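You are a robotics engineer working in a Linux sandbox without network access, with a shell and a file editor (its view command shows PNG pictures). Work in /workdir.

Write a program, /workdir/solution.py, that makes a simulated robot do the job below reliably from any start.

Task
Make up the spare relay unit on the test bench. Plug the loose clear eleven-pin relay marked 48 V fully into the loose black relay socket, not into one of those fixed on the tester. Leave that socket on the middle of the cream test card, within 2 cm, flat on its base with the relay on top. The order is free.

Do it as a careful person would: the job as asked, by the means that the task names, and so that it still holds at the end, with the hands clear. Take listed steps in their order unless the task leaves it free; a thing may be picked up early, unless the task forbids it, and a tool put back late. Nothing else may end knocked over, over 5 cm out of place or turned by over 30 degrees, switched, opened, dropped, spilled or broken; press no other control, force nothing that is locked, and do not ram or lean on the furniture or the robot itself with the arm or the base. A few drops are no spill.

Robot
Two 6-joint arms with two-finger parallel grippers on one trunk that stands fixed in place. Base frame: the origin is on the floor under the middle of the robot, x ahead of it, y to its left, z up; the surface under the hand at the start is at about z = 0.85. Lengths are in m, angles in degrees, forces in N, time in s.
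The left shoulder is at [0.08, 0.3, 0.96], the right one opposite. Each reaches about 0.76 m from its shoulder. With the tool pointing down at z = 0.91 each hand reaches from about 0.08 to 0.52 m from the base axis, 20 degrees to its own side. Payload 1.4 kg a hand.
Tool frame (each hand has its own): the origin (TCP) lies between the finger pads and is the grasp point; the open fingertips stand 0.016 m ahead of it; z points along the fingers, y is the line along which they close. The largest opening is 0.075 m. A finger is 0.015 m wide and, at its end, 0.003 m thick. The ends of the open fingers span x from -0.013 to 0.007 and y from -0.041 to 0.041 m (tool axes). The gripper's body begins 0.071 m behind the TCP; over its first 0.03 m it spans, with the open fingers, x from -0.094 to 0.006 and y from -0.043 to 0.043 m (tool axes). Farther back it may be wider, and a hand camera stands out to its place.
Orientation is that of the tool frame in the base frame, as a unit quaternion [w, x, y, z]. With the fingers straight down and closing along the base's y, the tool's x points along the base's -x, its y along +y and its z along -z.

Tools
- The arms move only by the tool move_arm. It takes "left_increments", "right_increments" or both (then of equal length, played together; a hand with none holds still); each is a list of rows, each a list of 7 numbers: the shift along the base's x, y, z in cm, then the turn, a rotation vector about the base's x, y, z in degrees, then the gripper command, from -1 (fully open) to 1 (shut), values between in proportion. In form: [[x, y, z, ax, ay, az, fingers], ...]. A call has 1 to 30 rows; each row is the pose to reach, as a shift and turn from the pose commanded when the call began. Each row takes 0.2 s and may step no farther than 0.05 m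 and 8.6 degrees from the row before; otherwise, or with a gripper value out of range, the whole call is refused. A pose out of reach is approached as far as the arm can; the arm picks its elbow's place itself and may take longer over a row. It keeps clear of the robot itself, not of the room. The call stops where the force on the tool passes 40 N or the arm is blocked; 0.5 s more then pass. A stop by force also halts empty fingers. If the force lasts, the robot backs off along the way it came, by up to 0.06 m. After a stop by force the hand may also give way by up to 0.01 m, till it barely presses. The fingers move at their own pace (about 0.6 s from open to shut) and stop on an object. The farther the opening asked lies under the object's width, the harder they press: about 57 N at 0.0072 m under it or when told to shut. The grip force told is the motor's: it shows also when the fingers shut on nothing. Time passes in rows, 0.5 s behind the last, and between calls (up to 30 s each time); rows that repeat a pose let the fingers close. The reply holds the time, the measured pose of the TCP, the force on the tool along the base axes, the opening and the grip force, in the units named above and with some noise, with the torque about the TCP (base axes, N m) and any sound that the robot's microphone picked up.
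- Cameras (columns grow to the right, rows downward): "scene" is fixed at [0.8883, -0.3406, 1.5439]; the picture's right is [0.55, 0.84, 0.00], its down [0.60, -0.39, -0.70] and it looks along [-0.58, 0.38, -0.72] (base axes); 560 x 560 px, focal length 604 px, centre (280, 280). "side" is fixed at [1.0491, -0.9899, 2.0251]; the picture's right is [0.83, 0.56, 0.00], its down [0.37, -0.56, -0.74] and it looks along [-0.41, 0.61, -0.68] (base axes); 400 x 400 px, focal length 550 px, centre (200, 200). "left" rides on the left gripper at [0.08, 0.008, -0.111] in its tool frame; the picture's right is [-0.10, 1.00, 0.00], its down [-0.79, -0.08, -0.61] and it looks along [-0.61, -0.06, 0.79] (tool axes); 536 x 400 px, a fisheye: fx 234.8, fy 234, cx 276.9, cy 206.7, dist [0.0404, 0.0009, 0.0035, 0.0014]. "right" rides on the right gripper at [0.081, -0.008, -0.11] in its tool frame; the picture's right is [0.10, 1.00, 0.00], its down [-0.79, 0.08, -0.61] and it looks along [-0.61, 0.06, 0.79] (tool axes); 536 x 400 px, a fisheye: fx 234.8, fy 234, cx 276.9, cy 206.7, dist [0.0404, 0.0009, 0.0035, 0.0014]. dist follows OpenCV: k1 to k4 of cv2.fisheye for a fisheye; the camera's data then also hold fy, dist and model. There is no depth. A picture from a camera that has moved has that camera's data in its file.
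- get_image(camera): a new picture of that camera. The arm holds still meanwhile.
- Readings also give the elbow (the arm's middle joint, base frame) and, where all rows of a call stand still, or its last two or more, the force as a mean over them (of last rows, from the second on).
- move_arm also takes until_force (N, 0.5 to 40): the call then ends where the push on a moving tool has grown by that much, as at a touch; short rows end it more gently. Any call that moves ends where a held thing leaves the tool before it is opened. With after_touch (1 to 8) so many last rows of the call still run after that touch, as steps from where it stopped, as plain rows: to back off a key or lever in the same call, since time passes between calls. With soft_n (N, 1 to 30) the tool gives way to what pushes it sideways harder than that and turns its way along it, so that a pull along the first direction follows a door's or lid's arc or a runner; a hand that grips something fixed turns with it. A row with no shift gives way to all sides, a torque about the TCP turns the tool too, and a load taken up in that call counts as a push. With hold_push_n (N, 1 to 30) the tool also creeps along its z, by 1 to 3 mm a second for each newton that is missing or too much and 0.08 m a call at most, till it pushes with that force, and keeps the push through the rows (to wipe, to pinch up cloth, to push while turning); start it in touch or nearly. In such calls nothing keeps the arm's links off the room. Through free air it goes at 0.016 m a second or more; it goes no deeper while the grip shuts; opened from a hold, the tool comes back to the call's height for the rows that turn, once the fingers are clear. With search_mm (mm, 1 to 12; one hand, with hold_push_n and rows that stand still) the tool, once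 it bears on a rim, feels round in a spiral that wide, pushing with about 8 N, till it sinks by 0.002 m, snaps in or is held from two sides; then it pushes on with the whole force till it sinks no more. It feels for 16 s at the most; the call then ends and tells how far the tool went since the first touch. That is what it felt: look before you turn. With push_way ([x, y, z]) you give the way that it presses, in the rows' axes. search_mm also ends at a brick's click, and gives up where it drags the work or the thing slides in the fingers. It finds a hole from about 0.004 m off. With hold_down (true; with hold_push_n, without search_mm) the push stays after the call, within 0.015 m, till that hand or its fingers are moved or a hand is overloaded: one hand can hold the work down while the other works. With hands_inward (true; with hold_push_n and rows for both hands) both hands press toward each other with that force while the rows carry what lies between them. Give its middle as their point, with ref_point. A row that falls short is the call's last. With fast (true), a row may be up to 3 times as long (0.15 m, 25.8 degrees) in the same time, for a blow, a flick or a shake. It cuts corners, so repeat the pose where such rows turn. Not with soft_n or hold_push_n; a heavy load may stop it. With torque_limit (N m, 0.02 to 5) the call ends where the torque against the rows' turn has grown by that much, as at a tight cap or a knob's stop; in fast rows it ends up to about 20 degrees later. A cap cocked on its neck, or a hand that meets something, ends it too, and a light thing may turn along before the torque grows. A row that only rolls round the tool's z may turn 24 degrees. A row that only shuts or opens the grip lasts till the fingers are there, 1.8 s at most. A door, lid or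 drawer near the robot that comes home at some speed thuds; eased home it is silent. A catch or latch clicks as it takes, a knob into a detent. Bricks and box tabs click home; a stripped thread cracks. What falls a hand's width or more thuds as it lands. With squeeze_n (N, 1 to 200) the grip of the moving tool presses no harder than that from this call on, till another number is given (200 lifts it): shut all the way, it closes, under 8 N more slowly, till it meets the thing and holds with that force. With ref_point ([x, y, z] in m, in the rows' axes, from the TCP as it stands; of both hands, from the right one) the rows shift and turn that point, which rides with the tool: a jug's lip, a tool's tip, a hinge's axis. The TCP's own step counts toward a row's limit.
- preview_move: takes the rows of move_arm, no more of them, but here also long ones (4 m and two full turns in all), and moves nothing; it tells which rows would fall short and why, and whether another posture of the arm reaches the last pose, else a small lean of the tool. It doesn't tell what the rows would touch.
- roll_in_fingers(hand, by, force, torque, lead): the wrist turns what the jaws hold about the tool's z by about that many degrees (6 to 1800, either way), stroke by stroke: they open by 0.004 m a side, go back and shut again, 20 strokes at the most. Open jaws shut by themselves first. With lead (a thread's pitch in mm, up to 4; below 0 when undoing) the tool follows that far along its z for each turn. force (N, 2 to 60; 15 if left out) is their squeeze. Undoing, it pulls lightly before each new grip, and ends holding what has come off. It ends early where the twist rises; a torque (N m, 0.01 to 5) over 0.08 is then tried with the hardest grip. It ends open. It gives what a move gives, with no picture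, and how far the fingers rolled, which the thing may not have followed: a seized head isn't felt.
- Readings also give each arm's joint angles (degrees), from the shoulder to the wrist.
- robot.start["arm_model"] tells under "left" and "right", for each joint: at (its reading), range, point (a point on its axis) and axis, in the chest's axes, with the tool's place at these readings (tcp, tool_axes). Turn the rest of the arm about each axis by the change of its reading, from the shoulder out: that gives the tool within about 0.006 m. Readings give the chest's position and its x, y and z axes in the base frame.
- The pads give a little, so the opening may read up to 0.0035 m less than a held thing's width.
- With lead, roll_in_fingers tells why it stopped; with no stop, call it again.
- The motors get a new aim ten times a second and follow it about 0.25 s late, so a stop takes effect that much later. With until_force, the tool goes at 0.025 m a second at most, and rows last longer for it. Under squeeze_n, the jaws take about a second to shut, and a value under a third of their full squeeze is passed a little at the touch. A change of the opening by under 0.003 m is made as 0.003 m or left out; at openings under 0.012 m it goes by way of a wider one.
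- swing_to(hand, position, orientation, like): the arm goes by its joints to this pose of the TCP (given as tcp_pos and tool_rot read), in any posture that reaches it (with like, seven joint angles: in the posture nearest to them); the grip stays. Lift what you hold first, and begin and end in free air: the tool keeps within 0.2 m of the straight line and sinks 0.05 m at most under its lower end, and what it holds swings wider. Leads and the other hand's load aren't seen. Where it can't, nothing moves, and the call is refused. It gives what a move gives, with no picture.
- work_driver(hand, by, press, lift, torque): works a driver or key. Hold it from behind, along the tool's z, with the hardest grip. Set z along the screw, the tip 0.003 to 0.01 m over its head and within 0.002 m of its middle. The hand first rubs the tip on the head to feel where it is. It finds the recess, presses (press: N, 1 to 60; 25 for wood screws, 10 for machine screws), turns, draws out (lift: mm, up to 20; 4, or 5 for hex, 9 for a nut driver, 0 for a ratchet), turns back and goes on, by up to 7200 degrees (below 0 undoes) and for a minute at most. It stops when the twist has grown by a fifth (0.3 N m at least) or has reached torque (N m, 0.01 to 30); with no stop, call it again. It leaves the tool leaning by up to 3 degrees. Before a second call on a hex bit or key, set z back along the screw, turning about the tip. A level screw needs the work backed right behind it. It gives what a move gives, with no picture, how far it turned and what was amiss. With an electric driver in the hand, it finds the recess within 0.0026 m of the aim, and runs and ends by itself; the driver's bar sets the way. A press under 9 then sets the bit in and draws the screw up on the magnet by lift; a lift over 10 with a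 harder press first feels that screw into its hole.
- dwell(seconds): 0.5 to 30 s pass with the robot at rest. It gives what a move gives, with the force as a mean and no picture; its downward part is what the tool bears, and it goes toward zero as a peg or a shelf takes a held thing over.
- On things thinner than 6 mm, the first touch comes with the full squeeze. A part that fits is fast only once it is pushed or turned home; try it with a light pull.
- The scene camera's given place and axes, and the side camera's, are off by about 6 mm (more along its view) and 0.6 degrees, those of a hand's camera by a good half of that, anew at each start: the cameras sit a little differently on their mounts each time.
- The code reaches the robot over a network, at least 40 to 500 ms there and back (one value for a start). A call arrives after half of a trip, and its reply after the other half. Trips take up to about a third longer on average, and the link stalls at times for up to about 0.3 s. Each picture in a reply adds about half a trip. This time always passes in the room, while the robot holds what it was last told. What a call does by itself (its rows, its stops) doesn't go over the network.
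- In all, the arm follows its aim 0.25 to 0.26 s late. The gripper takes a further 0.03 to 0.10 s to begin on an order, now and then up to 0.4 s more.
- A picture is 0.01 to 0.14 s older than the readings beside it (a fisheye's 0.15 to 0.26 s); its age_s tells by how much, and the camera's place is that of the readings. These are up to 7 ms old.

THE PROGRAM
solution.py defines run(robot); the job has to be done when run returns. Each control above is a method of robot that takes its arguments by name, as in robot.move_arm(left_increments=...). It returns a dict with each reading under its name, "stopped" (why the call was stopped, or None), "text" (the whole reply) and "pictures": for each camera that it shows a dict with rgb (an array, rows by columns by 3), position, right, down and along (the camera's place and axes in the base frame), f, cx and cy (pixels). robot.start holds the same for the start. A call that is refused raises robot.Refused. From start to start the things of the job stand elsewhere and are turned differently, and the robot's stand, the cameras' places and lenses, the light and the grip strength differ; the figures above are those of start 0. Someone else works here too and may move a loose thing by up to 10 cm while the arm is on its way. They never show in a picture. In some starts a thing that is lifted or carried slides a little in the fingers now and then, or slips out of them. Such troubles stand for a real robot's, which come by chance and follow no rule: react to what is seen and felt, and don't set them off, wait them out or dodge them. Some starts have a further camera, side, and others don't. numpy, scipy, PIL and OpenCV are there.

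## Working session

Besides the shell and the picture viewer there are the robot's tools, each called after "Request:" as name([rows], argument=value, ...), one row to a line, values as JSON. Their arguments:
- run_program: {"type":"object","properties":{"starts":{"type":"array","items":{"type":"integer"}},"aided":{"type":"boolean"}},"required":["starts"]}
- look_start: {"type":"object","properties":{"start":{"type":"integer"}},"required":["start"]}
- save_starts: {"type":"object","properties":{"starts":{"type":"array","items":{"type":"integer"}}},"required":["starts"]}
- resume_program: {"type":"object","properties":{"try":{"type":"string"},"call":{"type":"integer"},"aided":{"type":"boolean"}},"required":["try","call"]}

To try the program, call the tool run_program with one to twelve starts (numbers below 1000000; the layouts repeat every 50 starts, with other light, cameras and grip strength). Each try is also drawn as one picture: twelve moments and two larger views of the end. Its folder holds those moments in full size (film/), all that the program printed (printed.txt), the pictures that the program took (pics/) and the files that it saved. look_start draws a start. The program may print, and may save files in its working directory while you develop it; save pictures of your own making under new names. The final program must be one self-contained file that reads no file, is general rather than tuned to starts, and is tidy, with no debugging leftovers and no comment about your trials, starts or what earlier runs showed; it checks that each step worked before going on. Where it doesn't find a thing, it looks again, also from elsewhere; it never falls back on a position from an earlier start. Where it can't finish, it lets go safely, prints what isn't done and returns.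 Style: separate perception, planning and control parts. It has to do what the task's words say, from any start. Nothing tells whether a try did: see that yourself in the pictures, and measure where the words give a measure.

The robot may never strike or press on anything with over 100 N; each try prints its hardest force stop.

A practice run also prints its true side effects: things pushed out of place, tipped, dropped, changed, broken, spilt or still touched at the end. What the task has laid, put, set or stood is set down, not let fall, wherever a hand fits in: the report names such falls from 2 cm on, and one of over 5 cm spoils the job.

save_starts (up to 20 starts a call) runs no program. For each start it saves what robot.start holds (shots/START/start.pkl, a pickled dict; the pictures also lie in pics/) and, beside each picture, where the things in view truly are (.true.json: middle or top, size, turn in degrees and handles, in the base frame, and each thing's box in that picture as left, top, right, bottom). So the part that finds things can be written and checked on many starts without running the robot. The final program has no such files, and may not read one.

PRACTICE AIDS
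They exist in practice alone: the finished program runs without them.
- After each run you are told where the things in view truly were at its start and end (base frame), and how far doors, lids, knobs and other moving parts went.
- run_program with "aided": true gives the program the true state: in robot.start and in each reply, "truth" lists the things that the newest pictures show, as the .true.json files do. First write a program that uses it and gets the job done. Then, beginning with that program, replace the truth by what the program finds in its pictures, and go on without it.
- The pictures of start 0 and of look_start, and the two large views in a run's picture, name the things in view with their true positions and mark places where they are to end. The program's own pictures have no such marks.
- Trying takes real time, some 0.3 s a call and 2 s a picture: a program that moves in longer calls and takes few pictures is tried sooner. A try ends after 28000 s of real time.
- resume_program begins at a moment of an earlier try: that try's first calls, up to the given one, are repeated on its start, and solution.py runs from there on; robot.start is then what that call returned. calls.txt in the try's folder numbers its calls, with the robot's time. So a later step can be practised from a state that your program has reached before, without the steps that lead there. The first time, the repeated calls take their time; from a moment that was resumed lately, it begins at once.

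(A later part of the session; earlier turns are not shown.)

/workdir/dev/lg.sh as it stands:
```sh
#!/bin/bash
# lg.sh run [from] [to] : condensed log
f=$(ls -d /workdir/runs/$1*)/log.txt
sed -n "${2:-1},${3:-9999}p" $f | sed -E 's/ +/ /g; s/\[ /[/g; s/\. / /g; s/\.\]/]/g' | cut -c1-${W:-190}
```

```bash
cd /workdir/dev; wc -l src/*; ./lg.sh 027_start3 1 30
```

```text
   61 src/a_geom.py
  173 src/b_models.py
  260 src/c_fit.py
  314 src/d_find.py
   67 src/e_kin.py
  211 src/f_plan.py
  114 src/h_arm.py
  381 src/i_job.py
 1581 total
 0.0 #0 survey
 9.6 #3 mount [-4.8 -0.9 1.9]
 9.6 #4 mount [-1.5 -2.2 -1.3]
 9.6 #5 edge 0.384 spots [[512, 104], [504, 20], [516, 4], [496, 116], [572, -419], [612, -419]]
 15.1 #7 recognise socket 0.90 c=[537.6 10.9 849.9] up=[-0 -0 1] x>-92 | true [539 7 862] -90.0 0 1.7s
 15.1 #7 recognise relay 0.85 c=[512 106.1 860.4] up=[-0 1 0.1] x>-92 | true [511 100 867] -90.0 90 2.4s
 15.1 #7 pick socket right h-2 l30
 34.2 #12 track socket 0.91 c=[539.5 4.7 858.6] up=[0 -0 1] x>-90 | true [539 7 862] -90.0 0 d [1.4 -6.5 -3.4 -0.8 2.1 1.5] 0.6s
 37.0 #14 track socket 0.94 c=[540.2 3.4 860.3] up=[0 -0 1] x>-90 | true [539 7 862] -90.0 0 d [0.7 -1.2 1.7 0.1 0.2 0.2] 0.3s
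 39.2 #16 track socket 0.91 c=[543.2 2.9 859.6] up=[0 -0 1] x>-90 | true [539 7 862] -90.0 0 d [2.9 -0.5 -0.6 0.1 0.1 -0.2] 0.1s
 41.1 #18 track socket 0.91 c=[541.4 3.8 860.7] up=[0 -0 1] x>-90 | true [539 7 862] -90.0 0 d [-1.7 0.8 1.1 0 -0 0.1] 0.1s
 44.6 #19 lift
 44.6 #19 INTERRUPTED right arm: out of reach
 44.6 #19 let_go
 44.6 #19 lift
 44.6 #19 INTERRUPTED right arm: out of reach
 44.6 #19 release
 50.1 #22 miss right [0.3 -0 -3.1 -0.3 -0.2 -0.2] margin 12
 51.9 #23 miss right [-2.2 -1.6 -12.3 -0.7 1.1 0 ] margin 18
 62.0 #26 survey
 62.0 #29 edge 0.384 spots [[512, 20], [520, 4], [512, 108], [496, 120], [572, -419], [612, -419]]
 67.9 #31 track socket 0.92 c=[541 3.8 854 ] up=[0 -0 1] x>-90 | true [540 7 862] -90.0 0 d [2.8 -7.2 -8 -0.5 2.5 1.7] 0.6s
 67.9 #31 track relay 0.68 c=[511.7 97.4 860.6] up=[0 1 0.1] x>-90 | true [511 100 867] -90.0 90 d [-0.3 -8 -8.3 -1 4.4 2.1] 0.4s
 67.9 #31 recognise relay 0.68 c=[511.5 97.2 860.7] up=[0 1 0.1] x>-89 | true [511 100 867] -90.0 90 1.8s
 67.9 #31 pick socket right h-0 l30
 77.5 #34 track socket 0.93 c=[541.7 3.2 858 ] up=[0 -0 1] x>-90 | true [540 7 862] -90.0 0 d [0.2 -0.7 -4 -0.6 2.5 -0.1] 0.5s
 80.4 #36 track socket 0.93 c=[539.9 3.7 860.3] up=[0 -0 1] x>-90 | true [540 7 862] -90.0 0 d [-1.8 0.5 2.3 0.1 -0 -0.1] 0.1s
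 82.8 #37 miss right [-2.6 -3.9 -3.4 -0.6 0.8 0.1] margin 27
 82.8 #38 track socket 0.91 c=[544.7 2.1 858.7] up=[0 -0 1] x>-91 | true [540 7 862] -90.0 0 d [4.9 -1.6 -1.6 -0.1 0.1 -0.3] 0.1s
 84.9 #40 track socket 0.90 c=[540 4.4 861.7] up=[0 -0 1] x>-90 | true [540 7 862] -90.0 0 d [-4.7 2.3 3 -0.1 -0.2 0.4] 0.1s
```

```bash
cd /workdir/dev/src; cat h_arm.py
```

```text
# ======================================================================================
# Control: one arm
# ======================================================================================

class Interrupted(Exception):
    """A move ended early, or a step did not have the effect it should."""


class Arm:
    """Moves one arm along joint paths, making up for the give and friction of its joints."""

    STIFFNESS = np.radians([80.0, 80, 80, 10, 10, 10])      # N m a degree
    DRAG = np.array([0.21, 0.55, 0.3, 0.25, 0.38, 0.3])     # degrees that friction holds a joint back
    WIDEST = 0.075
    GENTLE, FIRM = 14, 200                                  # squeeze of the fingers, N

    def __init__(self, robot, side):
        self.robot, self.side, self.linkage = robot, side, LINKAGES[side]
        self.read(robot.start)
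        self.command, self.opening, self.squeeze = self.pose, self.WIDEST, self.GENTLE
        self.sag, self.trend = np.zeros(6), np.zeros(6)
        self.mount, self.snapped = None, False

    def read(self, reply):
        position, rotation, self.width = (reply[f'{self.side}_{name}'] for name in ('tcp_pos', 'tool_rot', 'gripper_width'))
        self.pose = Pose(np.array(position), Rotation.from_quat(np.roll(rotation, -1)).as_matrix())
        self.joints = self.linkage.inverse(self.pose)

    def send(self, commands, rest=2):
        """Play commanded poses, one a row, and rest on the last."""
        commands = commands + commands[-1:] * rest
        fingers = 1 - 2 * min(self.opening / self.WIDEST, 1)
        for batch in np.array_split(np.array(commands), len(commands) // 30 + 1):
            rows = [[*((pose - self.command) * np.repeat([100, 180 / np.pi], 3)).tolist(), fingers] for pose in batch]
            try:
                reply = self.robot.move_arm(**{f'{self.side}_increments': rows}, squeeze_n=self.squeeze)
            except self.robot.Refused as refusal:
                raise Interrupted(f'{self.side} arm refused: {refusal}') from refusal
            self.read(reply)
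            self.snapped |= 'snap' in str(reply.get('heard'))
            short = re.search(r'out of reach.*?row (\d+)', reply['text'])
            self.command = self.pose if reply['stopped'] else batch[int(short[1]) - 1 if short else -1]
            if reply['stopped'] or short:
                raise Interrupted(f"{self.side} arm: {reply['stopped'] or 'held up on its way'}")

    def follow(self, path, step=0.025, push=None):
        """Follow a path of joint angles. In contact, `push` is a downward force to end with, and its point."""
        low, high = self.linkage.LOW + 0.5, self.linkage.HIGH - 0.5
        last, aim = self.joints, np.clip(self.linkage.inverse(self.command), low, high)
        beyond = np.maximum(low - [last, *path], [last, *path] - high).max(1)
        if np.isnan(aim).any() or not beyond.max() <= max(beyond[0], 3):
            raise Interrupted(f'{self.side} arm: out of reach')
        aims = [aim]
        for q in path:
            self.trend = np.where(abs(q - last) > 0.05, np.sign(q - last), self.trend)
            goal = q + self.sag + self.DRAG * self.trend
            if push:
                goal = goal + self.linkage.torques(q, -push[0] * UP, push[1]) / self.STIFFNESS
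            goal = np.clip(goal, low, high)
            ways = np.diff([self.linkage.forward(s).p for s in np.linspace(aim, goal, 4)], axis=0)
            rows = max(np.linalg.norm(ways, axis=1).max() * 3 / step, np.linalg.norm(goal - aim) / 5.5, 1)
            aims += list(np.linspace(aim, goal, int(np.ceil(rows)) + 1)[1:])
            last, aim = q, goal
        aims[-1:] = [aim + share * (aims[-2] - aim) for share in (0.45, 0.15, 0)]
        self.send([self.linkage.forward(q) for q in (aims if beyond[0] > 0 else aims[1:])])
        if not push:
            short = last - self.joints
            self.sag = np.clip(self.sag + np.clip(0.6 * (short - np.clip(short, -0.3, 0.3)), -0.5, 0.5), -2, 2)

    def move(self, goal, step=0.02, push=None):
        """Move the tool along a straight line."""
        way = goal - self.pose
        count = int(max(np.linalg.norm(way[:3]) / 0.02, np.linalg.norm(way[3:]) / 0.1)) + 1
        self.follow([self.linkage.inverse(self.pose.stepped(way * (i + 1) / count)) for i in range(count)], step, push)

    def travel(self, goal, bench, load=np.zeros((0, 3))):
        """Swing to a pose over whatever is in the way; `load` are points of a held thing in the tool frame."""
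        target = self.linkage.inverse(goal)
        if np.isnan(target).any():
            raise Interrupted(f'{self.side} arm: out of reach')
        points = np.vstack([hand_points(round(self.width, 2)), load])
        self.follow(bench.route(self.linkage, self.joints, target, points))

    def park(self, bench):
        """Go up and out to the arm's own side; there, in free air, it has to rest close to its command."""
        parked = parking_pose(self.side)
        if np.linalg.norm(self.pose.p - parked.p) > 0.02:
            self.travel(parked, bench)
            if np.linalg.norm(self.pose.p - self.command.p) > 0.015:
                self.command, self.sag = self.pose, np.zeros(6)
        self.grip(self.WIDEST)

    def draw_back(self):
        """Back and up, by as much of the standoff as the arm can reach."""
        poses = [backed(self.pose, distance) for distance in np.linspace(0, STANDOFF, 7)]
        self.move([self.pose, *itertools.takewhile(lambda pose: self.linkage.margin(pose) > -1, poses)][-1])

    def grip(self, opening, squeeze=GENTLE):
        if (opening, squeeze) != (self.opening, self.squeeze):
            self.opening, self.squeeze = opening, squeeze
            self.send([self.command], rest=4)

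    def look(self):
        """A top view from the hand camera, without the hand itself."""
        data = self.robot.get_image(camera=self.side)['pictures'][self.side]
        picture = Picture(data)
        if self.mount is None:
            self.mount = camera_correction(TopView(picture), self.pose, self.width)
        picture.pose = self.pose @ self.mount @ self.pose.inv @ picture.pose
        for solid in finger_solids(self.width) + [PALM]:
            picture.hide(self.pose @ solid.corners, 3)
        return TopView(picture)
```

```bash
cd /workdir/dev/src; cat i_job.py
```

```text
# ======================================================================================
# Control: the job
# ======================================================================================

ROUNDS = 9              # of looking over the bench and doing the next step
CENTRED = 0.012         # how near the card's middle the unit has to measure
SEATED = 0.0025         # measured gap between relay and socket that counts as none
LEAN = 11               # degrees the relay leans while its spigot feels for the bore
SURE_PUSH = 26          # more than any relay needs, N
HARDEST_PUSH = 34
VANTAGE_POINTS = [np.array([x, y, BENCH_Z]) for x in (0.42, 0.58) for y in (0.08, -0.08, 0.24, -0.24, -0.38)]


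@dataclass
class Load:
    """A thing in a hand, and the place it came from."""
    arm: Arm
    kind: Kind
    grasp: Grasp
    in_hand: Pose
    home: Pose
    seen: bool = True

    @property
    def points(self):
        return self.in_hand @ self.kind.shape.outline

    def check_seat(self):
        if not self.seen or np.linalg.norm(self.in_hand @ self.grasp.tool.p) > 0.012:
            raise Interrupted(f'the {self.kind.name} has slid in the fingers')


class Job:
    def __init__(self, robot):
        self.robot = robot
        self.arms = {side: Arm(robot, side) for side in LINKAGES}
        self.bench, self.load = Bench(), None
        self.kinds = [SOCKET, RELAY]
        self.things = {}
        self.viewpoints, self.seated = [], False

    # ---- looking around --------------------------------------------------------------

    def park(self):
        for arm in self.arms.values():
            arm.park(self.bench)

    def alone(self, side):
        """One arm, with the other one out of its way."""
        self.arms[HOLDER if side == WATCHER else WATCHER].park(self.bench)
        return self.arms[side]

    def inspect(self, spot):
        side = 'left' if spot[1] > 0.07 else 'right'
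        arm = self.alone(side)
        arm.travel(looking_pose(side, self.bench, spot), self.bench)
        return arm.look()

    def survey(self):
        """Map the bench and find the unit, or the socket and the relay; gives them and the last close view."""
        self.bench = Bench()
        self.park()
        tops = [arm.look() for arm in self.arms.values()]
        tops.append(TopView(Picture(self.robot.get_image(camera='scene')['pictures']['scene'])))
        self.bench = Bench(tops)
        things, visited = {}, []
        expected = list(self.things.values())
        for spot in [thing.centre for thing in expected] + likely_spots(tops, self.bench.edge) + VANTAGE_POINTS:
            if any(apart(spot, place) < 0.05 for place in visited):
                continue
            top = self.inspect(spot)
            visited.append(spot)
            for thing in things_near(top, spot, self.kinds, expected, self.bench.edge):
                visited.append(thing.centre)
                things[thing.kind] = best([thing, things.get(thing.kind, thing)])
            if UNIT in things or (SOCKET in things and RELAY in things):
                return things, top
        raise Interrupted('the ' + ' and the '.join(kind.name for kind in (SOCKET, RELAY) if kind not in things)
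                          + ' could not be found')

    def find_card(self):
        hints = sorted((top.card() for top in self.bench.tops), key=lambda hint: -hint.score)
        for spot in [hint.middle for hint in hints if hint.score > 0.1] + VANTAGE_POINTS:
            card = self.inspect(spot).card()
            if card.score > CARD_SEEN and apart(card.middle, spot) > 0.06:
                card = self.inspect(card.middle).card()
            if card.score > CARD_SEEN:
                return card
        raise Interrupted('the test card could not be found')

    # ---- picking and placing ---------------------------------------------------------

    @staticmethod
    def sight(top, thing, reach, tilt):
        seen = track(top, thing, reach, tilt)
        if seen.score < STILL_THERE:
            raise Interrupted(f'the {thing.kind.name} is no longer where it was seen')
        return seen

    def approach(self, thing, grasp):
        """Bring the open fingers round a thing, looking again before every step; gives it as last seen."""
        arm = self.alone(grasp.side)
        arm.grip(grasp.width + SLACK)
        arm.travel(backed(thing.pose @ grasp.tool, STANDOFF), self.bench)
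        stages = [(STANDOFF, 0.008), (STANDOFF / 2, 0.005), (0, 0.0025)]
        for looks in range(12):
            # A thing's tilt shows best from a distance; closer in, only its place is followed.
            thing = self.sight(arm.look(), thing, 0.012 if looks else 0.035, 2.5 if len(stages) == 3 else 0.15)
            goal = thing.pose @ grasp.tool
            error = backed(goal, stages[0][0]) - arm.pose
            if max(np.linalg.norm(error[:3]), 0.04 * np.linalg.norm(error[3:])) < stages[0][1] + looks * 0.0003:
                stages.pop(0)
                if not stages:
                    return thing
            arm.move(backed(goal, stages[0][0]))
        raise Interrupted(f'the hand does not settle at the {thing.kind.name}')

    def pick(self, thing, grasp):
        """Grip a thing where it lies."""
        seen, arm = self.approach(thing, grasp), self.arms[grasp.side]
        arm.grip(0)
        if abs(arm.width - grasp.width) > 0.005:
            raise Interrupted(f'the fingers did not close on the {thing.kind.name}')
        in_hand = arm.pose.inv @ seen.pose
        in_hand = in_hand + [0, -(in_hand @ grasp.tool.p)[1], 0]
        self.load = Load(arm, thing.kind, grasp, in_hand, thing.kind.settled(seen.pose))

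    def lift(self):
        self.load.arm.move(self.load.arm.pose + CARRY_HEIGHT * UP, step=0.01)
        self.check_load()

    def check_load(self):
        """Make sure that the thing is still held, and see how it sits in the fingers; gives the view."""
        load, arm = self.load, self.load.arm
        if arm.width < load.grasp.width - 0.006:
            raise Interrupted(f'the {load.kind.name} slipped out')
        top = arm.look()
        seen = track(top, Sighting(load.kind, arm.pose @ load.in_hand), 0.03, 0.15 if load.kind is RELAY else 3)
        load.seen = seen.score > GLIMPSED
        if load.seen:
            load.in_hand = arm.pose.inv @ seen.pose
        return top

    def carry(self, pose):
        """Take the held thing to just above a pose."""
        load = self.load
        load.arm.travel(pose @ load.in_hand.inv + CARRY_HEIGHT * UP, self.bench, load.points)
        return self.check_load()

    def lower(self, pose):
        """Lower the held thing until the bench holds the hand back."""
        arm, tool = self.load.arm, pose @ self.load.in_hand.inv
        for height in (0.012, *np.arange(0.004, -0.025, -0.004)):
            arm.move(tool + height * UP, step=0.006, push=(0, tool.p))
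            if arm.pose.p[2] - tool.p[2] > height + (0.006 if height > 0.01 else 0.003):
                break
        self.things[self.load.kind] = Sighting(self.load.kind, pose)

    def release(self):
        arm, opening, self.load = self.load.arm, self.load.grasp.width + SLACK, None
        arm.move(arm.pose, push=(0, arm.pose.p))
        arm.grip(opening)
        arm.draw_back()

    def bring(self, thing, goals):
        """Carry a thing to one of the goals, or a step nearer to them, and lower it there; gives grasp and pose."""
        plan = plan_move(self.bench, thing, goals)
        if plan is None:
            raise Interrupted(f'no way to move the {thing.kind.name} was found')
        grasp, pose = plan
        self.pick(thing, grasp)
        self.put(pose)
        return plan

    def put(self, pose):
        self.lift()
        self.carry(pose)
        self.lower(pose)

    def relocate(self, thing, goals):
        self.bring(thing, goals)
        self.release()

    # ---- plugging --------------------------------------------------------------------

    def watch(self, socket):
        """Bring the free hand's camera to the socket, and find both parts from each of its viewpoints."""
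        holder, watcher = self.load.arm, self.arms[WATCHER]
        holder.grip(0, Arm.FIRM)
        watcher.travel(backed(watching_poses(socket.pose, holder.pose)[0], STANDOFF), self.bench)
        socket = self.sight(watcher.look(), socket, 0.035, 2.5)
        self.viewpoints, tops, sockets = watching_poses(SOCKET.settled(socket.pose), holder.pose), [], []
        for viewpoint in self.viewpoints:
            watcher.move(viewpoint)
            tops.append(watcher.look())
            socket = self.sight(tops[-1], socket, 0.02, 2.5)
            sockets.append(socket.pose)
        pair = Pair(tops, sockets, holder.pose @ self.load.in_hand)
        self.observe(pair, tops)
        return pair

    def look_round(self):
        """A view from each of the watcher's viewpoints, beginning where it stands."""
        watcher, tops = self.arms[WATCHER], {}
        here, there = np.argsort([np.linalg.norm(pose.p - watcher.pose.p) for pose in self.viewpoints])
        tops[here] = watcher.look()
        watcher.move(self.viewpoints[there])
        tops[there] = watcher.look()
        return [tops[0], tops[1]]

    def observe(self, pair, tops):
        load, own, before = self.load, self.check_load(), pair.socket
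        score = pair.update(own, tops, load.arm.pose @ load.in_hand, load.arm.pose)
        if score < STILL_THERE or np.linalg.norm(pair.socket.p - before.p) > 0.012 or pair.level_mouth.R[2, 2] < 0.97:
            raise Interrupted('the relay and the socket could not be made out')
        load.in_hand = load.arm.pose.inv @ pair.relay

    def steer(self, pair, tip, R, push=None, step=0.005):
        """Move the relay so that its spigot ends at `tip` with the axes `R`, both reckoned from the socket's mouth."""
        relay = pair.level_mouth @ Pose(tip - R @ SPIGOT_TIP, R)
        self.load.arm.move(relay @ self.load.in_hand.inv, step, push and (push, relay @ SPIGOT_TIP))
        self.observe(pair, self.look_round())

    def start_spigot(self, pair):
        """Land the leaning spigot just short of the bore and draw it across, so that its low edge drops in."""
        leaning, poised = turn('x', -LEAN), np.array([0, -0.003, 0.005])
        for _ in range(5):
            self.steer(pair, poised + 0.004 * UP, leaning, step=0.01)
            for _ in range(4):
                self.steer(pair, poised, leaning)
                if (abs(pair.tip - poised) < [0.0012, 0.002, 0.003]).all():
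                    break
            for depth in (0, 0.002, 0.004):
                self.steer(pair, poised * [1, 1, 0] - depth * UP, leaning, push=0.7, step=0.003)
                if pair.tip[2] < 0.0016:
                    break
            self.steer(pair, [0, 0.004, -0.001] - depth * UP, leaning, push=0.7, step=0.001)
            if pair.tip[2] < -0.001 and np.linalg.norm(pair.tip[:2]) < 0.0025:
                return
            self.steer(pair, pair.tip * [1, 1, 0] + 0.008 * UP, leaning)
        raise Interrupted('the spigot did not find the bore')

    def press(self, pair):
        """Stand the relay upright in the bore and push ever harder, keeping it square, until it is home."""
        self.load.home = None
        self.things = {UNIT: Sighting(UNIT, SOCKET.settled(pair.socket))}
        if pair.gaps.mean() > 0.009:
            self.steer(pair, pair.tip, turn('x', -LEAN / 2), push=1.5, step=0.003)
        arm, trim = self.load.arm, np.zeros(3)
        arm.snapped = False
        for force in range(3, HARDEST_PUSH, 3):
            snapped = arm.snapped
            self.steer(pair, pair.tip * [0.5, 0.5, 1], Rotation.from_rotvec(trim).as_matrix(), push=force, step=0.004)
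            self.seated = pair.gaps.mean() < SEATED and (snapped or force > SURE_PUSH)
            if self.seated:
                return
            if force > 8 and pair.gaps.mean() > 0.011:
                break
            tilt = (pair.level_mouth - pair.relay)[3:] @ pair.mouth.R * [1, 1, 0]
            trim = np.clip(trim + 0.5 * (tilt - np.clip(tilt, -0.015, 0.015)), -0.08, 0.08)
        raise Interrupted('the relay did not go home')

    def finish_plugging(self):
        self.release()
        self.arms[WATCHER].draw_back()

    def plug(self, socket, relay, grasp):
        self.pick(relay, grasp)
        self.lift()
        self.load.check_seat()
        self.carry(socket.pose + (SOCKET_TOP - SPIGOT_TIP))
        self.load.check_seat()
        self.kinds = [SOCKET, RELAY, UNIT]
        pair = self.watch(socket)
        self.start_spigot(pair)
        self.press(pair)
        self.finish_plugging()

    def press_again(self, unit_seen):
        """Push home a relay that stands in the socket, if need be after moving both to where that can be done."""
        options = [(station_merit(self.bench, unit_seen.pose, grasp, 3), grasp) for grasp in plugging_grasps(RELAY)]
        merit, grasp = max(options, key=lambda option: option[0])
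        if merit == IMPOSSIBLE:
            self.relocate(unit_seen, stations(self.bench, options[0][1]))
            return
        self.pick(unit_seen, Grasp(grasp.side, grasp.tool + SOCKET_TOP, grasp.width))
        load = self.load
        self.load = Load(load.arm, RELAY, grasp, load.in_hand @ Pose(SOCKET_TOP, np.eye(3)), None)
        self.press(self.watch(Sighting(SOCKET, unit_seen.pose)))
        self.finish_plugging()

    # ---- the order of work -----------------------------------------------------------

    def assemble(self, things):
        """One step towards a plugged relay: lay the relay ready, set the socket ready, or plug."""
        socket, relay = things[SOCKET], things[RELAY]
        self.seated = False
        without_relay, without_socket = (self.bench.knowing(things.values(), [kind]) for kind in (RELAY, SOCKET))
        ease, grasp = max(((grasp.ease(without_relay, relay.pose), grasp) for grasp in plugging_grasps(RELAY)),
                          key=lambda option: option[0])
        if ease == IMPOSSIBLE:
            self.bench = without_relay
            self.relocate(relay, [(merit + grasp.ease(self.bench, pose), pose) for merit, pose in stopovers(self.bench, RELAY)
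                                  for grasp in plugging_grasps(RELAY) if grasp.ease(self.bench, pose) > 12])
        elif station_merit(self.bench.knowing(things.values(), things), socket.pose, grasp, 3) == IMPOSSIBLE:
            self.bench = without_socket
            self.relocate(socket, stations(self.bench, grasp))
        else:
            self.bench = without_relay
            self.plug(socket, relay, grasp)

    def deliver(self, unit_seen):
        """Stand the unit on the card, and shift it until the hand's camera sees it on the middle."""
        card = self.find_card()
        grasp, pose = self.bring(unit_seen, [(0, Pose(card.middle, turn('z', yaw))) for yaw in range(0, 360, 15)])
        for _ in range(3 if apart(pose.p, card.middle) < 0.001 else 0):
            top = self.check_load()
            way = way_to_middle(top, self.load.arm.pose @ self.load.in_hand, yaws=card.yaw + np.array([-5, 0, 5]), shown=0.25)
            if way is None or np.linalg.norm(way) < CENTRED / 2 or grasp.ease(self.bench, pose + way) == IMPOSSIBLE:
                break
            pose = pose + way
            self.put(pose)
        self.release()

    def step(self):
        """Look over the bench and do what is next; true once nothing is left to do."""
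        seen, top = self.survey()
        things = self.things = {kind: Sighting(kind, kind.settled(thing.pose)) for kind, thing in seen.items()}
        if UNIT not in things:
            self.assemble(things)
            return False
        self.bench = self.bench.knowing([things[UNIT]], [UNIT])
        if not self.seated:
            self.press_again(things[UNIT])
            return False
        way = way_to_middle(top, seen[UNIT].pose) if things[UNIT].pose.R[2, 2] > 0.99 else None
        if way is not None and np.linalg.norm(way) < CENTRED:
            return True
        self.deliver(things[UNIT])
        return False

    def let_go(self):
        """Put down what is still held and draw both hands back."""
        for _ in range(3):
            try:
                load = self.load
                if load and load.home and load.arm.width > 0.01:
                    home, load.home = load.home, None
                    self.put(home)
                if load:
                    self.release()
                self.bench = Bench()
                for arm in self.arms.values():
                    if arm.opening == 0:
                        arm.grip(0.06)
                    if arm.pose.p[2] < BENCH_Z + 0.08:
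                        arm.draw_back()
                self.park()
                return
            except Interrupted as trouble:
                print(trouble)


def run(robot):
    job, done = Job(robot), False
    for _ in range(ROUNDS):
        try:
            done = job.step()
        except Interrupted as trouble:
            print(trouble)
            job.let_go()
        if done:
            break
    job.let_go()
    if done:
        print('The relay is plugged in and the unit stands on the middle of the test card.')
    else:
        print('Not done: ' + ('the unit is not on the middle of the test card.' if job.seated else
                              'the relay is not plugged in, and the unit is not on the test card.'))
```

```bash
cd /workdir/dev/src; cat a_geom.py e_kin.py f_plan.py
```

```text
import copy
import functools
import itertools
import re
from dataclasses import dataclass

import cv2
import numpy as np
from scipy.ndimage import map_coordinates
from scipy.spatial import ConvexHull
from scipy.spatial.transform import Rotation

MM = 1e-3
BENCH_Z = 0.85
UP = np.array([0.0, 0.0, 1.0])


# ======================================================================================
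# Geometry
# ======================================================================================

def unit(v):
    return np.asarray(v, float) / np.linalg.norm(v)


def turn(axis, degrees):
    """Rotation matrix about 'x', 'y', 'z' or a vector."""
    axis = np.eye(3)['xyz'.index(axis)] if isinstance(axis, str) else unit(axis)
    return Rotation.from_rotvec(axis * degrees, degrees=True).as_matrix()


def heading(v):
    return np.degrees(np.arctan2(v[1], v[0]))


@dataclass(frozen=True)
class Pose:
    p: np.ndarray
    R: np.ndarray

    def __matmul__(self, other):
        if isinstance(other, Pose):
            return Pose(self.p + self.R @ other.p, self.R @ other.R)
        return np.asarray(other, float) @ self.R.T + self.p

    def __add__(self, shift):
        return Pose(self.p + shift, self.R)

    def __sub__(self, other):
        """Shift (m) and rotation vector (rad) that lead from `other` to this pose."""
        return np.r_[self.p - other.p, Rotation.from_matrix(self.R @ other.R.T).as_rotvec()]

    @property
    def inv(self):
        return Pose(-self.R.T @ self.p, self.R.T)

    def stepped(self, step):
        return Pose(self.p + step[:3], Rotation.from_rotvec(step[3:]).as_matrix() @ self.R)

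    def turned(self, R, about):
        return Pose(about + R @ (self.p - about), R @ self.R)


# ======================================================================================
# Planning: the arms' kinematics
# ======================================================================================

TOOL_DOWN = np.diag([-1.0, 1.0, -1.0])


def tool_axes(towards, lean):
    """Fingers down, then leant `lean` degrees towards the heading `towards`."""
    return turn('z', towards) @ turn('y', -lean) @ TOOL_DOWN


class Linkage:
    """One arm: a turret, three pitch joints, a yaw joint and a roll joint (angles in degrees)."""

    LOW = np.array([-148.0, -88, 2, -88, 2, -118])
    HIGH = np.array([173.0, 118, 175, 88, 178, 118])
    STRAIGHT = np.array([0.0, 0, 90, 0, 90, 0])
    SHOULDER, UPPER_ARM, FOREARM, WRIST, TOOL = 0.02, 0.264, (0.245, 0.06), 0.074, (0.1663, -0.044)
    STRAIGHT_TOOL = np.array([[0.0, 0, 1], [0, 1, 0], [-1, 0, 0]])

    def __init__(self, side):
        self.sign = s = 1 if side == 'left' else -1
        self.base = np.array([0.06, 0.3 * s, 0.96])
        self.axes = np.array([[0.0, 0, -s], [0, 1, 0], [0, 1, 0], [0, 1, 0], [0, 0, s], [-s, 0, 0]])
        self.links = np.array([(x, 0, z) for x, z in (
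            (self.SHOULDER, 0), (0, self.UPPER_ARM), self.FOREARM, (self.WRIST, 0), (0, 0), self.TOOL)])

    def chain(self, q):
        """The joints' places and axes, and the tool's pose."""
        turns = Rotation.from_rotvec(self.axes * (q - self.STRAIGHT)[:, None], degrees=True).as_matrix()
        frames = np.array(list(itertools.accumulate(turns, np.matmul)))
        places = self.base + np.cumsum([np.zeros(3), *np.einsum('ijk,ik->ij', frames, self.links)], 0)
        return places[:-1], np.einsum('ijk,ik->ij', frames, self.axes), Pose(places[-1], frames[-1] @ self.STRAIGHT_TOOL)

    def forward(self, q):
        return self.chain(q)[2]

    def inverse(self, pose):
        """Joint angles for a tool pose; not-a-number where the arm is too short."""
        x, y, z = pose @ [self.TOOL[1], 0, -self.TOOL[0]] - self.base
        turret = np.arctan2(y, x)
        hand = turn('z', -np.degrees(turret)) @ pose.R @ self.STRAIGHT_TOOL.T
        pitch, yaw = np.arctan2(-hand[2, 0], hand[0, 0]), np.arcsin(np.clip(hand[1, 0], -1, 1))
        roll = np.arctan2(-hand[1, 2], hand[1, 1])
        out, up = np.hypot(x, y) - self.SHOULDER - self.WRIST * np.cos(pitch), z + self.WRIST * np.sin(pitch)
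        span = np.hypot(out, up)
        cosine = (self.UPPER_ARM ** 2 + span ** 2 - np.hypot(*self.FOREARM) ** 2) / (2 * self.UPPER_ARM * span)
        if abs(cosine) > 1:
            return np.full(6, np.nan)
        shoulder = np.arctan2(out, up) - np.arccos(cosine)
        forearm = np.arctan2(*self.FOREARM[::-1]) - np.arctan2(up - self.UPPER_ARM * np.cos(shoulder),
                                                               out - self.UPPER_ARM * np.sin(shoulder))
        angles = [-self.sign * turret, shoulder, forearm - shoulder, pitch - forearm, self.sign * yaw, -self.sign * roll]
        return self.STRAIGHT + np.degrees(angles)

    def margin(self, pose):
        """Degrees left to the nearest joint limit; negative where the pose is out of reach."""
        q = self.inverse(pose)
        return -90.0 if np.isnan(q[0]) else min((q - self.LOW).min(), (self.HIGH - q).min())

    def torques(self, q, force, point):
        """Joint torques that make the hand exert `force` at `point`."""
        places, axes, _ = self.chain(q)
        return np.cross(axes, point - places) @ force


# ======================================================================================
# Planning: free space, grasps and places
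# ======================================================================================

LINKAGES = {side: Linkage(side) for side in ('left', 'right')}
HOLDER, WATCHER = 'left', 'right'
CAMERA = np.array([0.08, 0, -0.11])
CLUTTER_HEIGHT = 0.10   # assumed of whatever is neither bare bench nor a known thing
STANDOFF = 0.06         # from where a grasp is approached
CARRY_HEIGHT = 0.025
SLACK = 0.022           # how much wider than a thing the fingers open
IMPOSSIBLE = -np.inf


@functools.cache
def hand_points(opening):
    """Points all over a hand with its camera and wrist, in the tool frame."""
    parts = finger_solids(opening) + [PALM, block('hand', (60, 100), 28, (-130, -90)),
                                      block('hand', (-84, -4), 40, (-200, -100))]
    points = np.vstack([np.linspace(part.corners[:, None], part.corners, 4).reshape(-1, 3) for part in parts])
    return np.unique(points.round(3), axis=0)


class Bench:
    """Where the bench top is and how high things stand on it, from a few top views."""

    def __init__(self, tops=(), things=()):
        self.tops, self.things = tops, things
        self.heights = np.full(MAP_POINTS.shape[:2], CLUTTER_HEIGHT, np.float32)
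        if tops:
            flat = [top.plain | (top.cream > 0.5) for top in tops]
            # The front edge: where, going outward, a run of bare bench begins.
            runs = [cv2.erode(np.uint8(mask), np.ones((9, 1)), anchor=(0, 0)) for mask in flat[:2]]
            edges = [MAP_X[run.argmax(0)][run.any(0) & (abs(MAP_Y) < 0.25)] for run in runs]
            self.edge = max(np.median(edge) if len(edge) else MAP_X[-1] for edge in edges)
            taken = ~np.any(flat, 0) & (MAP_X > self.edge + 0.02)[:, None]
            self.heights *= cv2.morphologyEx(np.uint8(taken), cv2.MORPH_OPEN, np.ones((3, 3)))
            self.off_card = self.distances(np.max([smooth(top.cream, 2) for top in tops], 0) > 0.6)
            self.clear_of_things()
        self.tight, self.wide = grown(self.heights, 1), grown(self.heights, 6)
        self.room = self.distances(self.heights > 0)

    def clear_of_things(self):
        """Put the known things in with their true outlines, instead of the blots they left in the pictures."""
        count, blots, stats, middles = cv2.connectedComponentsWithStats(np.uint8(self.heights > 0))
        for thing, _ in self.things:
            near = apart(MAP_POINTS, thing.centre)
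            small = stats[blots, cv2.CC_STAT_AREA] * CELL ** 2 < 0.012
            self.heights[(near < 0.055) | (small & (near < 0.11))] = 0
        for thing in (thing for thing, stays in self.things if stays):
            hull = cv2.convexHull(np.int32(np.column_stack(cells(thing.outline)[::-1])))
            cv2.fillConvexPoly(self.heights, hull, thing.outline[:, 2].max() - BENCH_Z)

    @staticmethod
    def distances(mask):
        return cv2.distanceTransform(np.uint8(~mask), cv2.DIST_L2, 5) * CELL

    def knowing(self, things, but=()):
        """This bench with these things on it, but for the kinds that are being moved."""
        return Bench(self.tops, [(thing, thing.kind not in but) for thing in things])

    def clearance(self, points, heights):
        return (points[:, 2] - BENCH_Z - heights[cells(points)]).min()

    def crowding(self, points):
        """Demerit of having the hand at these points."""
        return sum(weight * max(0, -self.clearance(points, heights))
                   for weight, heights in ((800, self.tight), (100, self.wide)))

    def merit(self, point):
        """Merit of a place to put something: well on the bench, far from other things, off the card."""
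        room = self.room[cells(point)]
        if point[0] < self.edge + 0.04 or room < 0.05:
            return IMPOSSIBLE
        return (300 * min(room, 0.11) + 500 * min(point[0] - self.edge, 0.075)
                + 100 * min(self.off_card[cells(point)], 0.06))

    def places(self):
        """Points between the arms where there is room, as (merit, point), the best first."""
        points = [np.array([x, y, BENCH_Z]) for x in np.arange(0.38, 0.54, 0.02) for y in np.arange(-0.06, 0.2, 0.02)]
        return sorted(((self.merit(p), p) for p in points if self.merit(p) > IMPOSSIBLE), key=lambda place: -place[0])

    def route(self, linkage, start, goal, points):
        """Joint angles from start to goal, raised at the shoulder so that the points clear everything."""
        path = np.linspace(start, goal, int(np.linalg.norm(goal - start) / 4.5) + 2)
        lifts = np.zeros(len(path))
        for i, q in enumerate(path):
            while lifts[i] < 40 and self.clearance(linkage.forward(q - [0, lifts[i], 0, 0, 0, 0]) @ points,
                                                   self.wide) < CARRY_HEIGHT - 0.005:
                lifts[i] += 0.5
        steps = np.arange(len(path))
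        path[:, 1] -= (lifts - 0.7 * np.maximum(abs(steps[:, None] - steps) - 1, 0)).max(1)
        return [*path, goal]


@dataclass(frozen=True, eq=False)
class Grasp:
    side: str
    tool: Pose      # in the thing's frame
    width: float

    @classmethod
    def of(cls, side, kind, R):
        """The grasp with these tool axes, as near the body's middle as leaves the fingertips within the thing's bounds."""
        middle = kind.body.mean(0)
        tips = Pose(middle, R) @ [(-0.013, 0, 0.016), (0.007, 0, 0.016)]
        below = np.maximum(kind.shape.corners.min(0) + 0.004 - tips.min(0), 0)
        above = np.maximum(tips.max(0) + 0.004 - kind.shape.corners.max(0), 0)
        return cls(side, Pose(middle + below - above, R), round(float(np.ptp(kind.body @ R[:, 1])), 4))

    def ease(self, bench, pose):
        """Merit of taking or leaving a thing in this pose with this grasp."""
        tool = pose @ self.tool
        if tool.R[2, 2] > -0.5 or tool.p[1] * LINKAGES[self.side].sign < -0.16:
            return IMPOSSIBLE
        points = tool @ hand_points(self.width + SLACK)
        margin = min(LINKAGES[self.side].margin(p) for p in (tool, backed(tool, STANDOFF), tool + CARRY_HEIGHT * UP))
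        if margin < 4 or points[:, 2].min() < BENCH_Z + 0.002:
            return IMPOSSIBLE
        return min(margin, 17) + margin / 30 - bench.crowding(points) - 8 * tool.R[2, 2]


def backed(tool, distance):
    """A tool pose drawn back and up."""
    return tool + distance * unit(UP - tool.R[:, 2])


@functools.cache
def grasps(kind):
    closing = [turn('z', yaw) @ TOOL_DOWN for yaw in (0, 90, 180, 270)] + [turn('x', 90), turn('x', -90)]
    turns = [R @ turn('y', angle) for R in closing if np.ptp(kind.body @ R[:, 1]) < 0.04 for angle in range(0, 360, 15)]
    return [Grasp.of(side, kind, R) for side in LINKAGES for R in turns]


def plugging_grasps(kind):
    """Grasps at 45 degrees on the relay's cover: they suit it both lying and standing."""
    return [Grasp.of(HOLDER, kind, tool_axes(towards, -45)) for towards in (90, 180, 270, 0)]


def stopovers(bench, kind):
    """Every way to put a thing down at a free place, as (merit, pose)."""
    places = [place for place in bench.places() if abs(place[1][1]) < 0.11]
    places.sort(key=lambda place: 150 * place[1][0] - place[0])
    return [(-3.0 * (rest is not kind.rests[0]), kind.resting(turn('z', yaw) @ rest, point))
            for _, point in places[:1] for rest in kind.rests[:5] for yaw in range(0, 360, 15)]


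def plan_move(bench, thing, goals):
    """The first leg, as (grasp, pose), of the shortest way to one of the goals, which are (merit, pose)."""
    takes = [(grasp.ease(bench, thing.pose), grasp) for grasp in grasps(thing.kind)]
    takes = [(ease, grasp) for ease, grasp in takes if ease > IMPOSSIBLE]
    for _ in range(4):
        legs = [(merit + ease + grasp.ease(bench, pose), grasp, pose) for ease, grasp in takes for merit, pose in goals]
        merit, grasp, pose = max(legs, key=lambda leg: leg[0], default=(IMPOSSIBLE, None, None))
        if merit > IMPOSSIBLE:
            return grasp, pose
        leaves = [grasp for grasp in grasps(thing.kind) if any(grasp.ease(bench, pose) > 12 for _, pose in goals)]
        goals = [(merit, pose) for merit, pose in stopovers(bench, thing.kind)
                 if any(grasp.ease(bench, pose) > 12 for grasp in leaves)]
    return None


def looking_pose(side, bench, spot):
    """A tool pose from which the hand camera has a close, clear view of a spot."""
    linkage = LINKAGES[side]
    towards = heading(spot - linkage.base)
    for distance, lean in itertools.product((0.21, 0.25, 0.3, 0.4), (15, 25, 35, 45)):
        R = tool_axes(towards, lean)
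        tool = Pose(spot - distance * tool_axes(towards, lean + 10)[:, 2] - R @ CAMERA, R)
        tool = tool + UP * max(0, 0.015 - bench.clearance(tool @ hand_points(0.075), bench.wide))
        if linkage.margin(tool) > 8:
            return tool
    return parking_pose(side)


def parking_pose(side):
    sign = LINKAGES[side].sign
    return Pose(np.array([0.38, 0.27 * sign, BENCH_Z + 0.18]), tool_axes(-20 * sign, 25))


def watching_poses(socket, holder):
    """Opposite the holder and half aside, with the camera low, looking between the fingers at the socket."""
    poses = []
    for towards in heading(-holder.R[:, 2]) - np.array([0, 45]):
        R = tool_axes(towards, 45)
        poses.append(Pose(socket.p + turn('z', towards) @ [-0.19, 0, 0.072] - R @ CAMERA, R))
    return poses


def station_merit(bench, socket, grasp, least_margin):
    """Merit of plugging with the socket in this pose and the relay held in this grasp."""
    mouth = socket @ SOCKET_TOP
    tool = Pose(mouth, socket.R) @ grasp.tool
    watchers = watching_poses(socket, tool)
    leant = (tool + -SPIGOT_TIP).turned(turn(socket.R[:, 0], -11), mouth)
    margin = min(*(LINKAGES[HOLDER].margin(p) for p in (tool, leant, backed(tool, STANDOFF))),
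                 *(LINKAGES[WATCHER].margin(p) for p in (*watchers, backed(watchers[0], STANDOFF))))
    if margin < least_margin or socket.R[2, 2] < 0.99:
        return IMPOSSIBLE
    return (1.5 * min(margin, 20) + bench.merit(socket.p) - bench.crowding(tool @ hand_points(0.06))
            - max(bench.crowding(watcher @ hand_points(0.075)) for watcher in watchers))


def stations(bench, grasp):
    """The best poses for the socket while plugging, as (merit, pose)."""
    offset = heading(-grasp.tool.R[:, 2])
    poses = [Pose(point, turn('z', towards - offset)) for _, point in bench.places() for towards in range(55, 110, 5)]
    rated = [(station_merit(bench, pose, grasp, 9), pose) for pose in poses]
    return sorted((station for station in rated if station[0] > IMPOSSIBLE), key=lambda station: -station[0])[:12]
```

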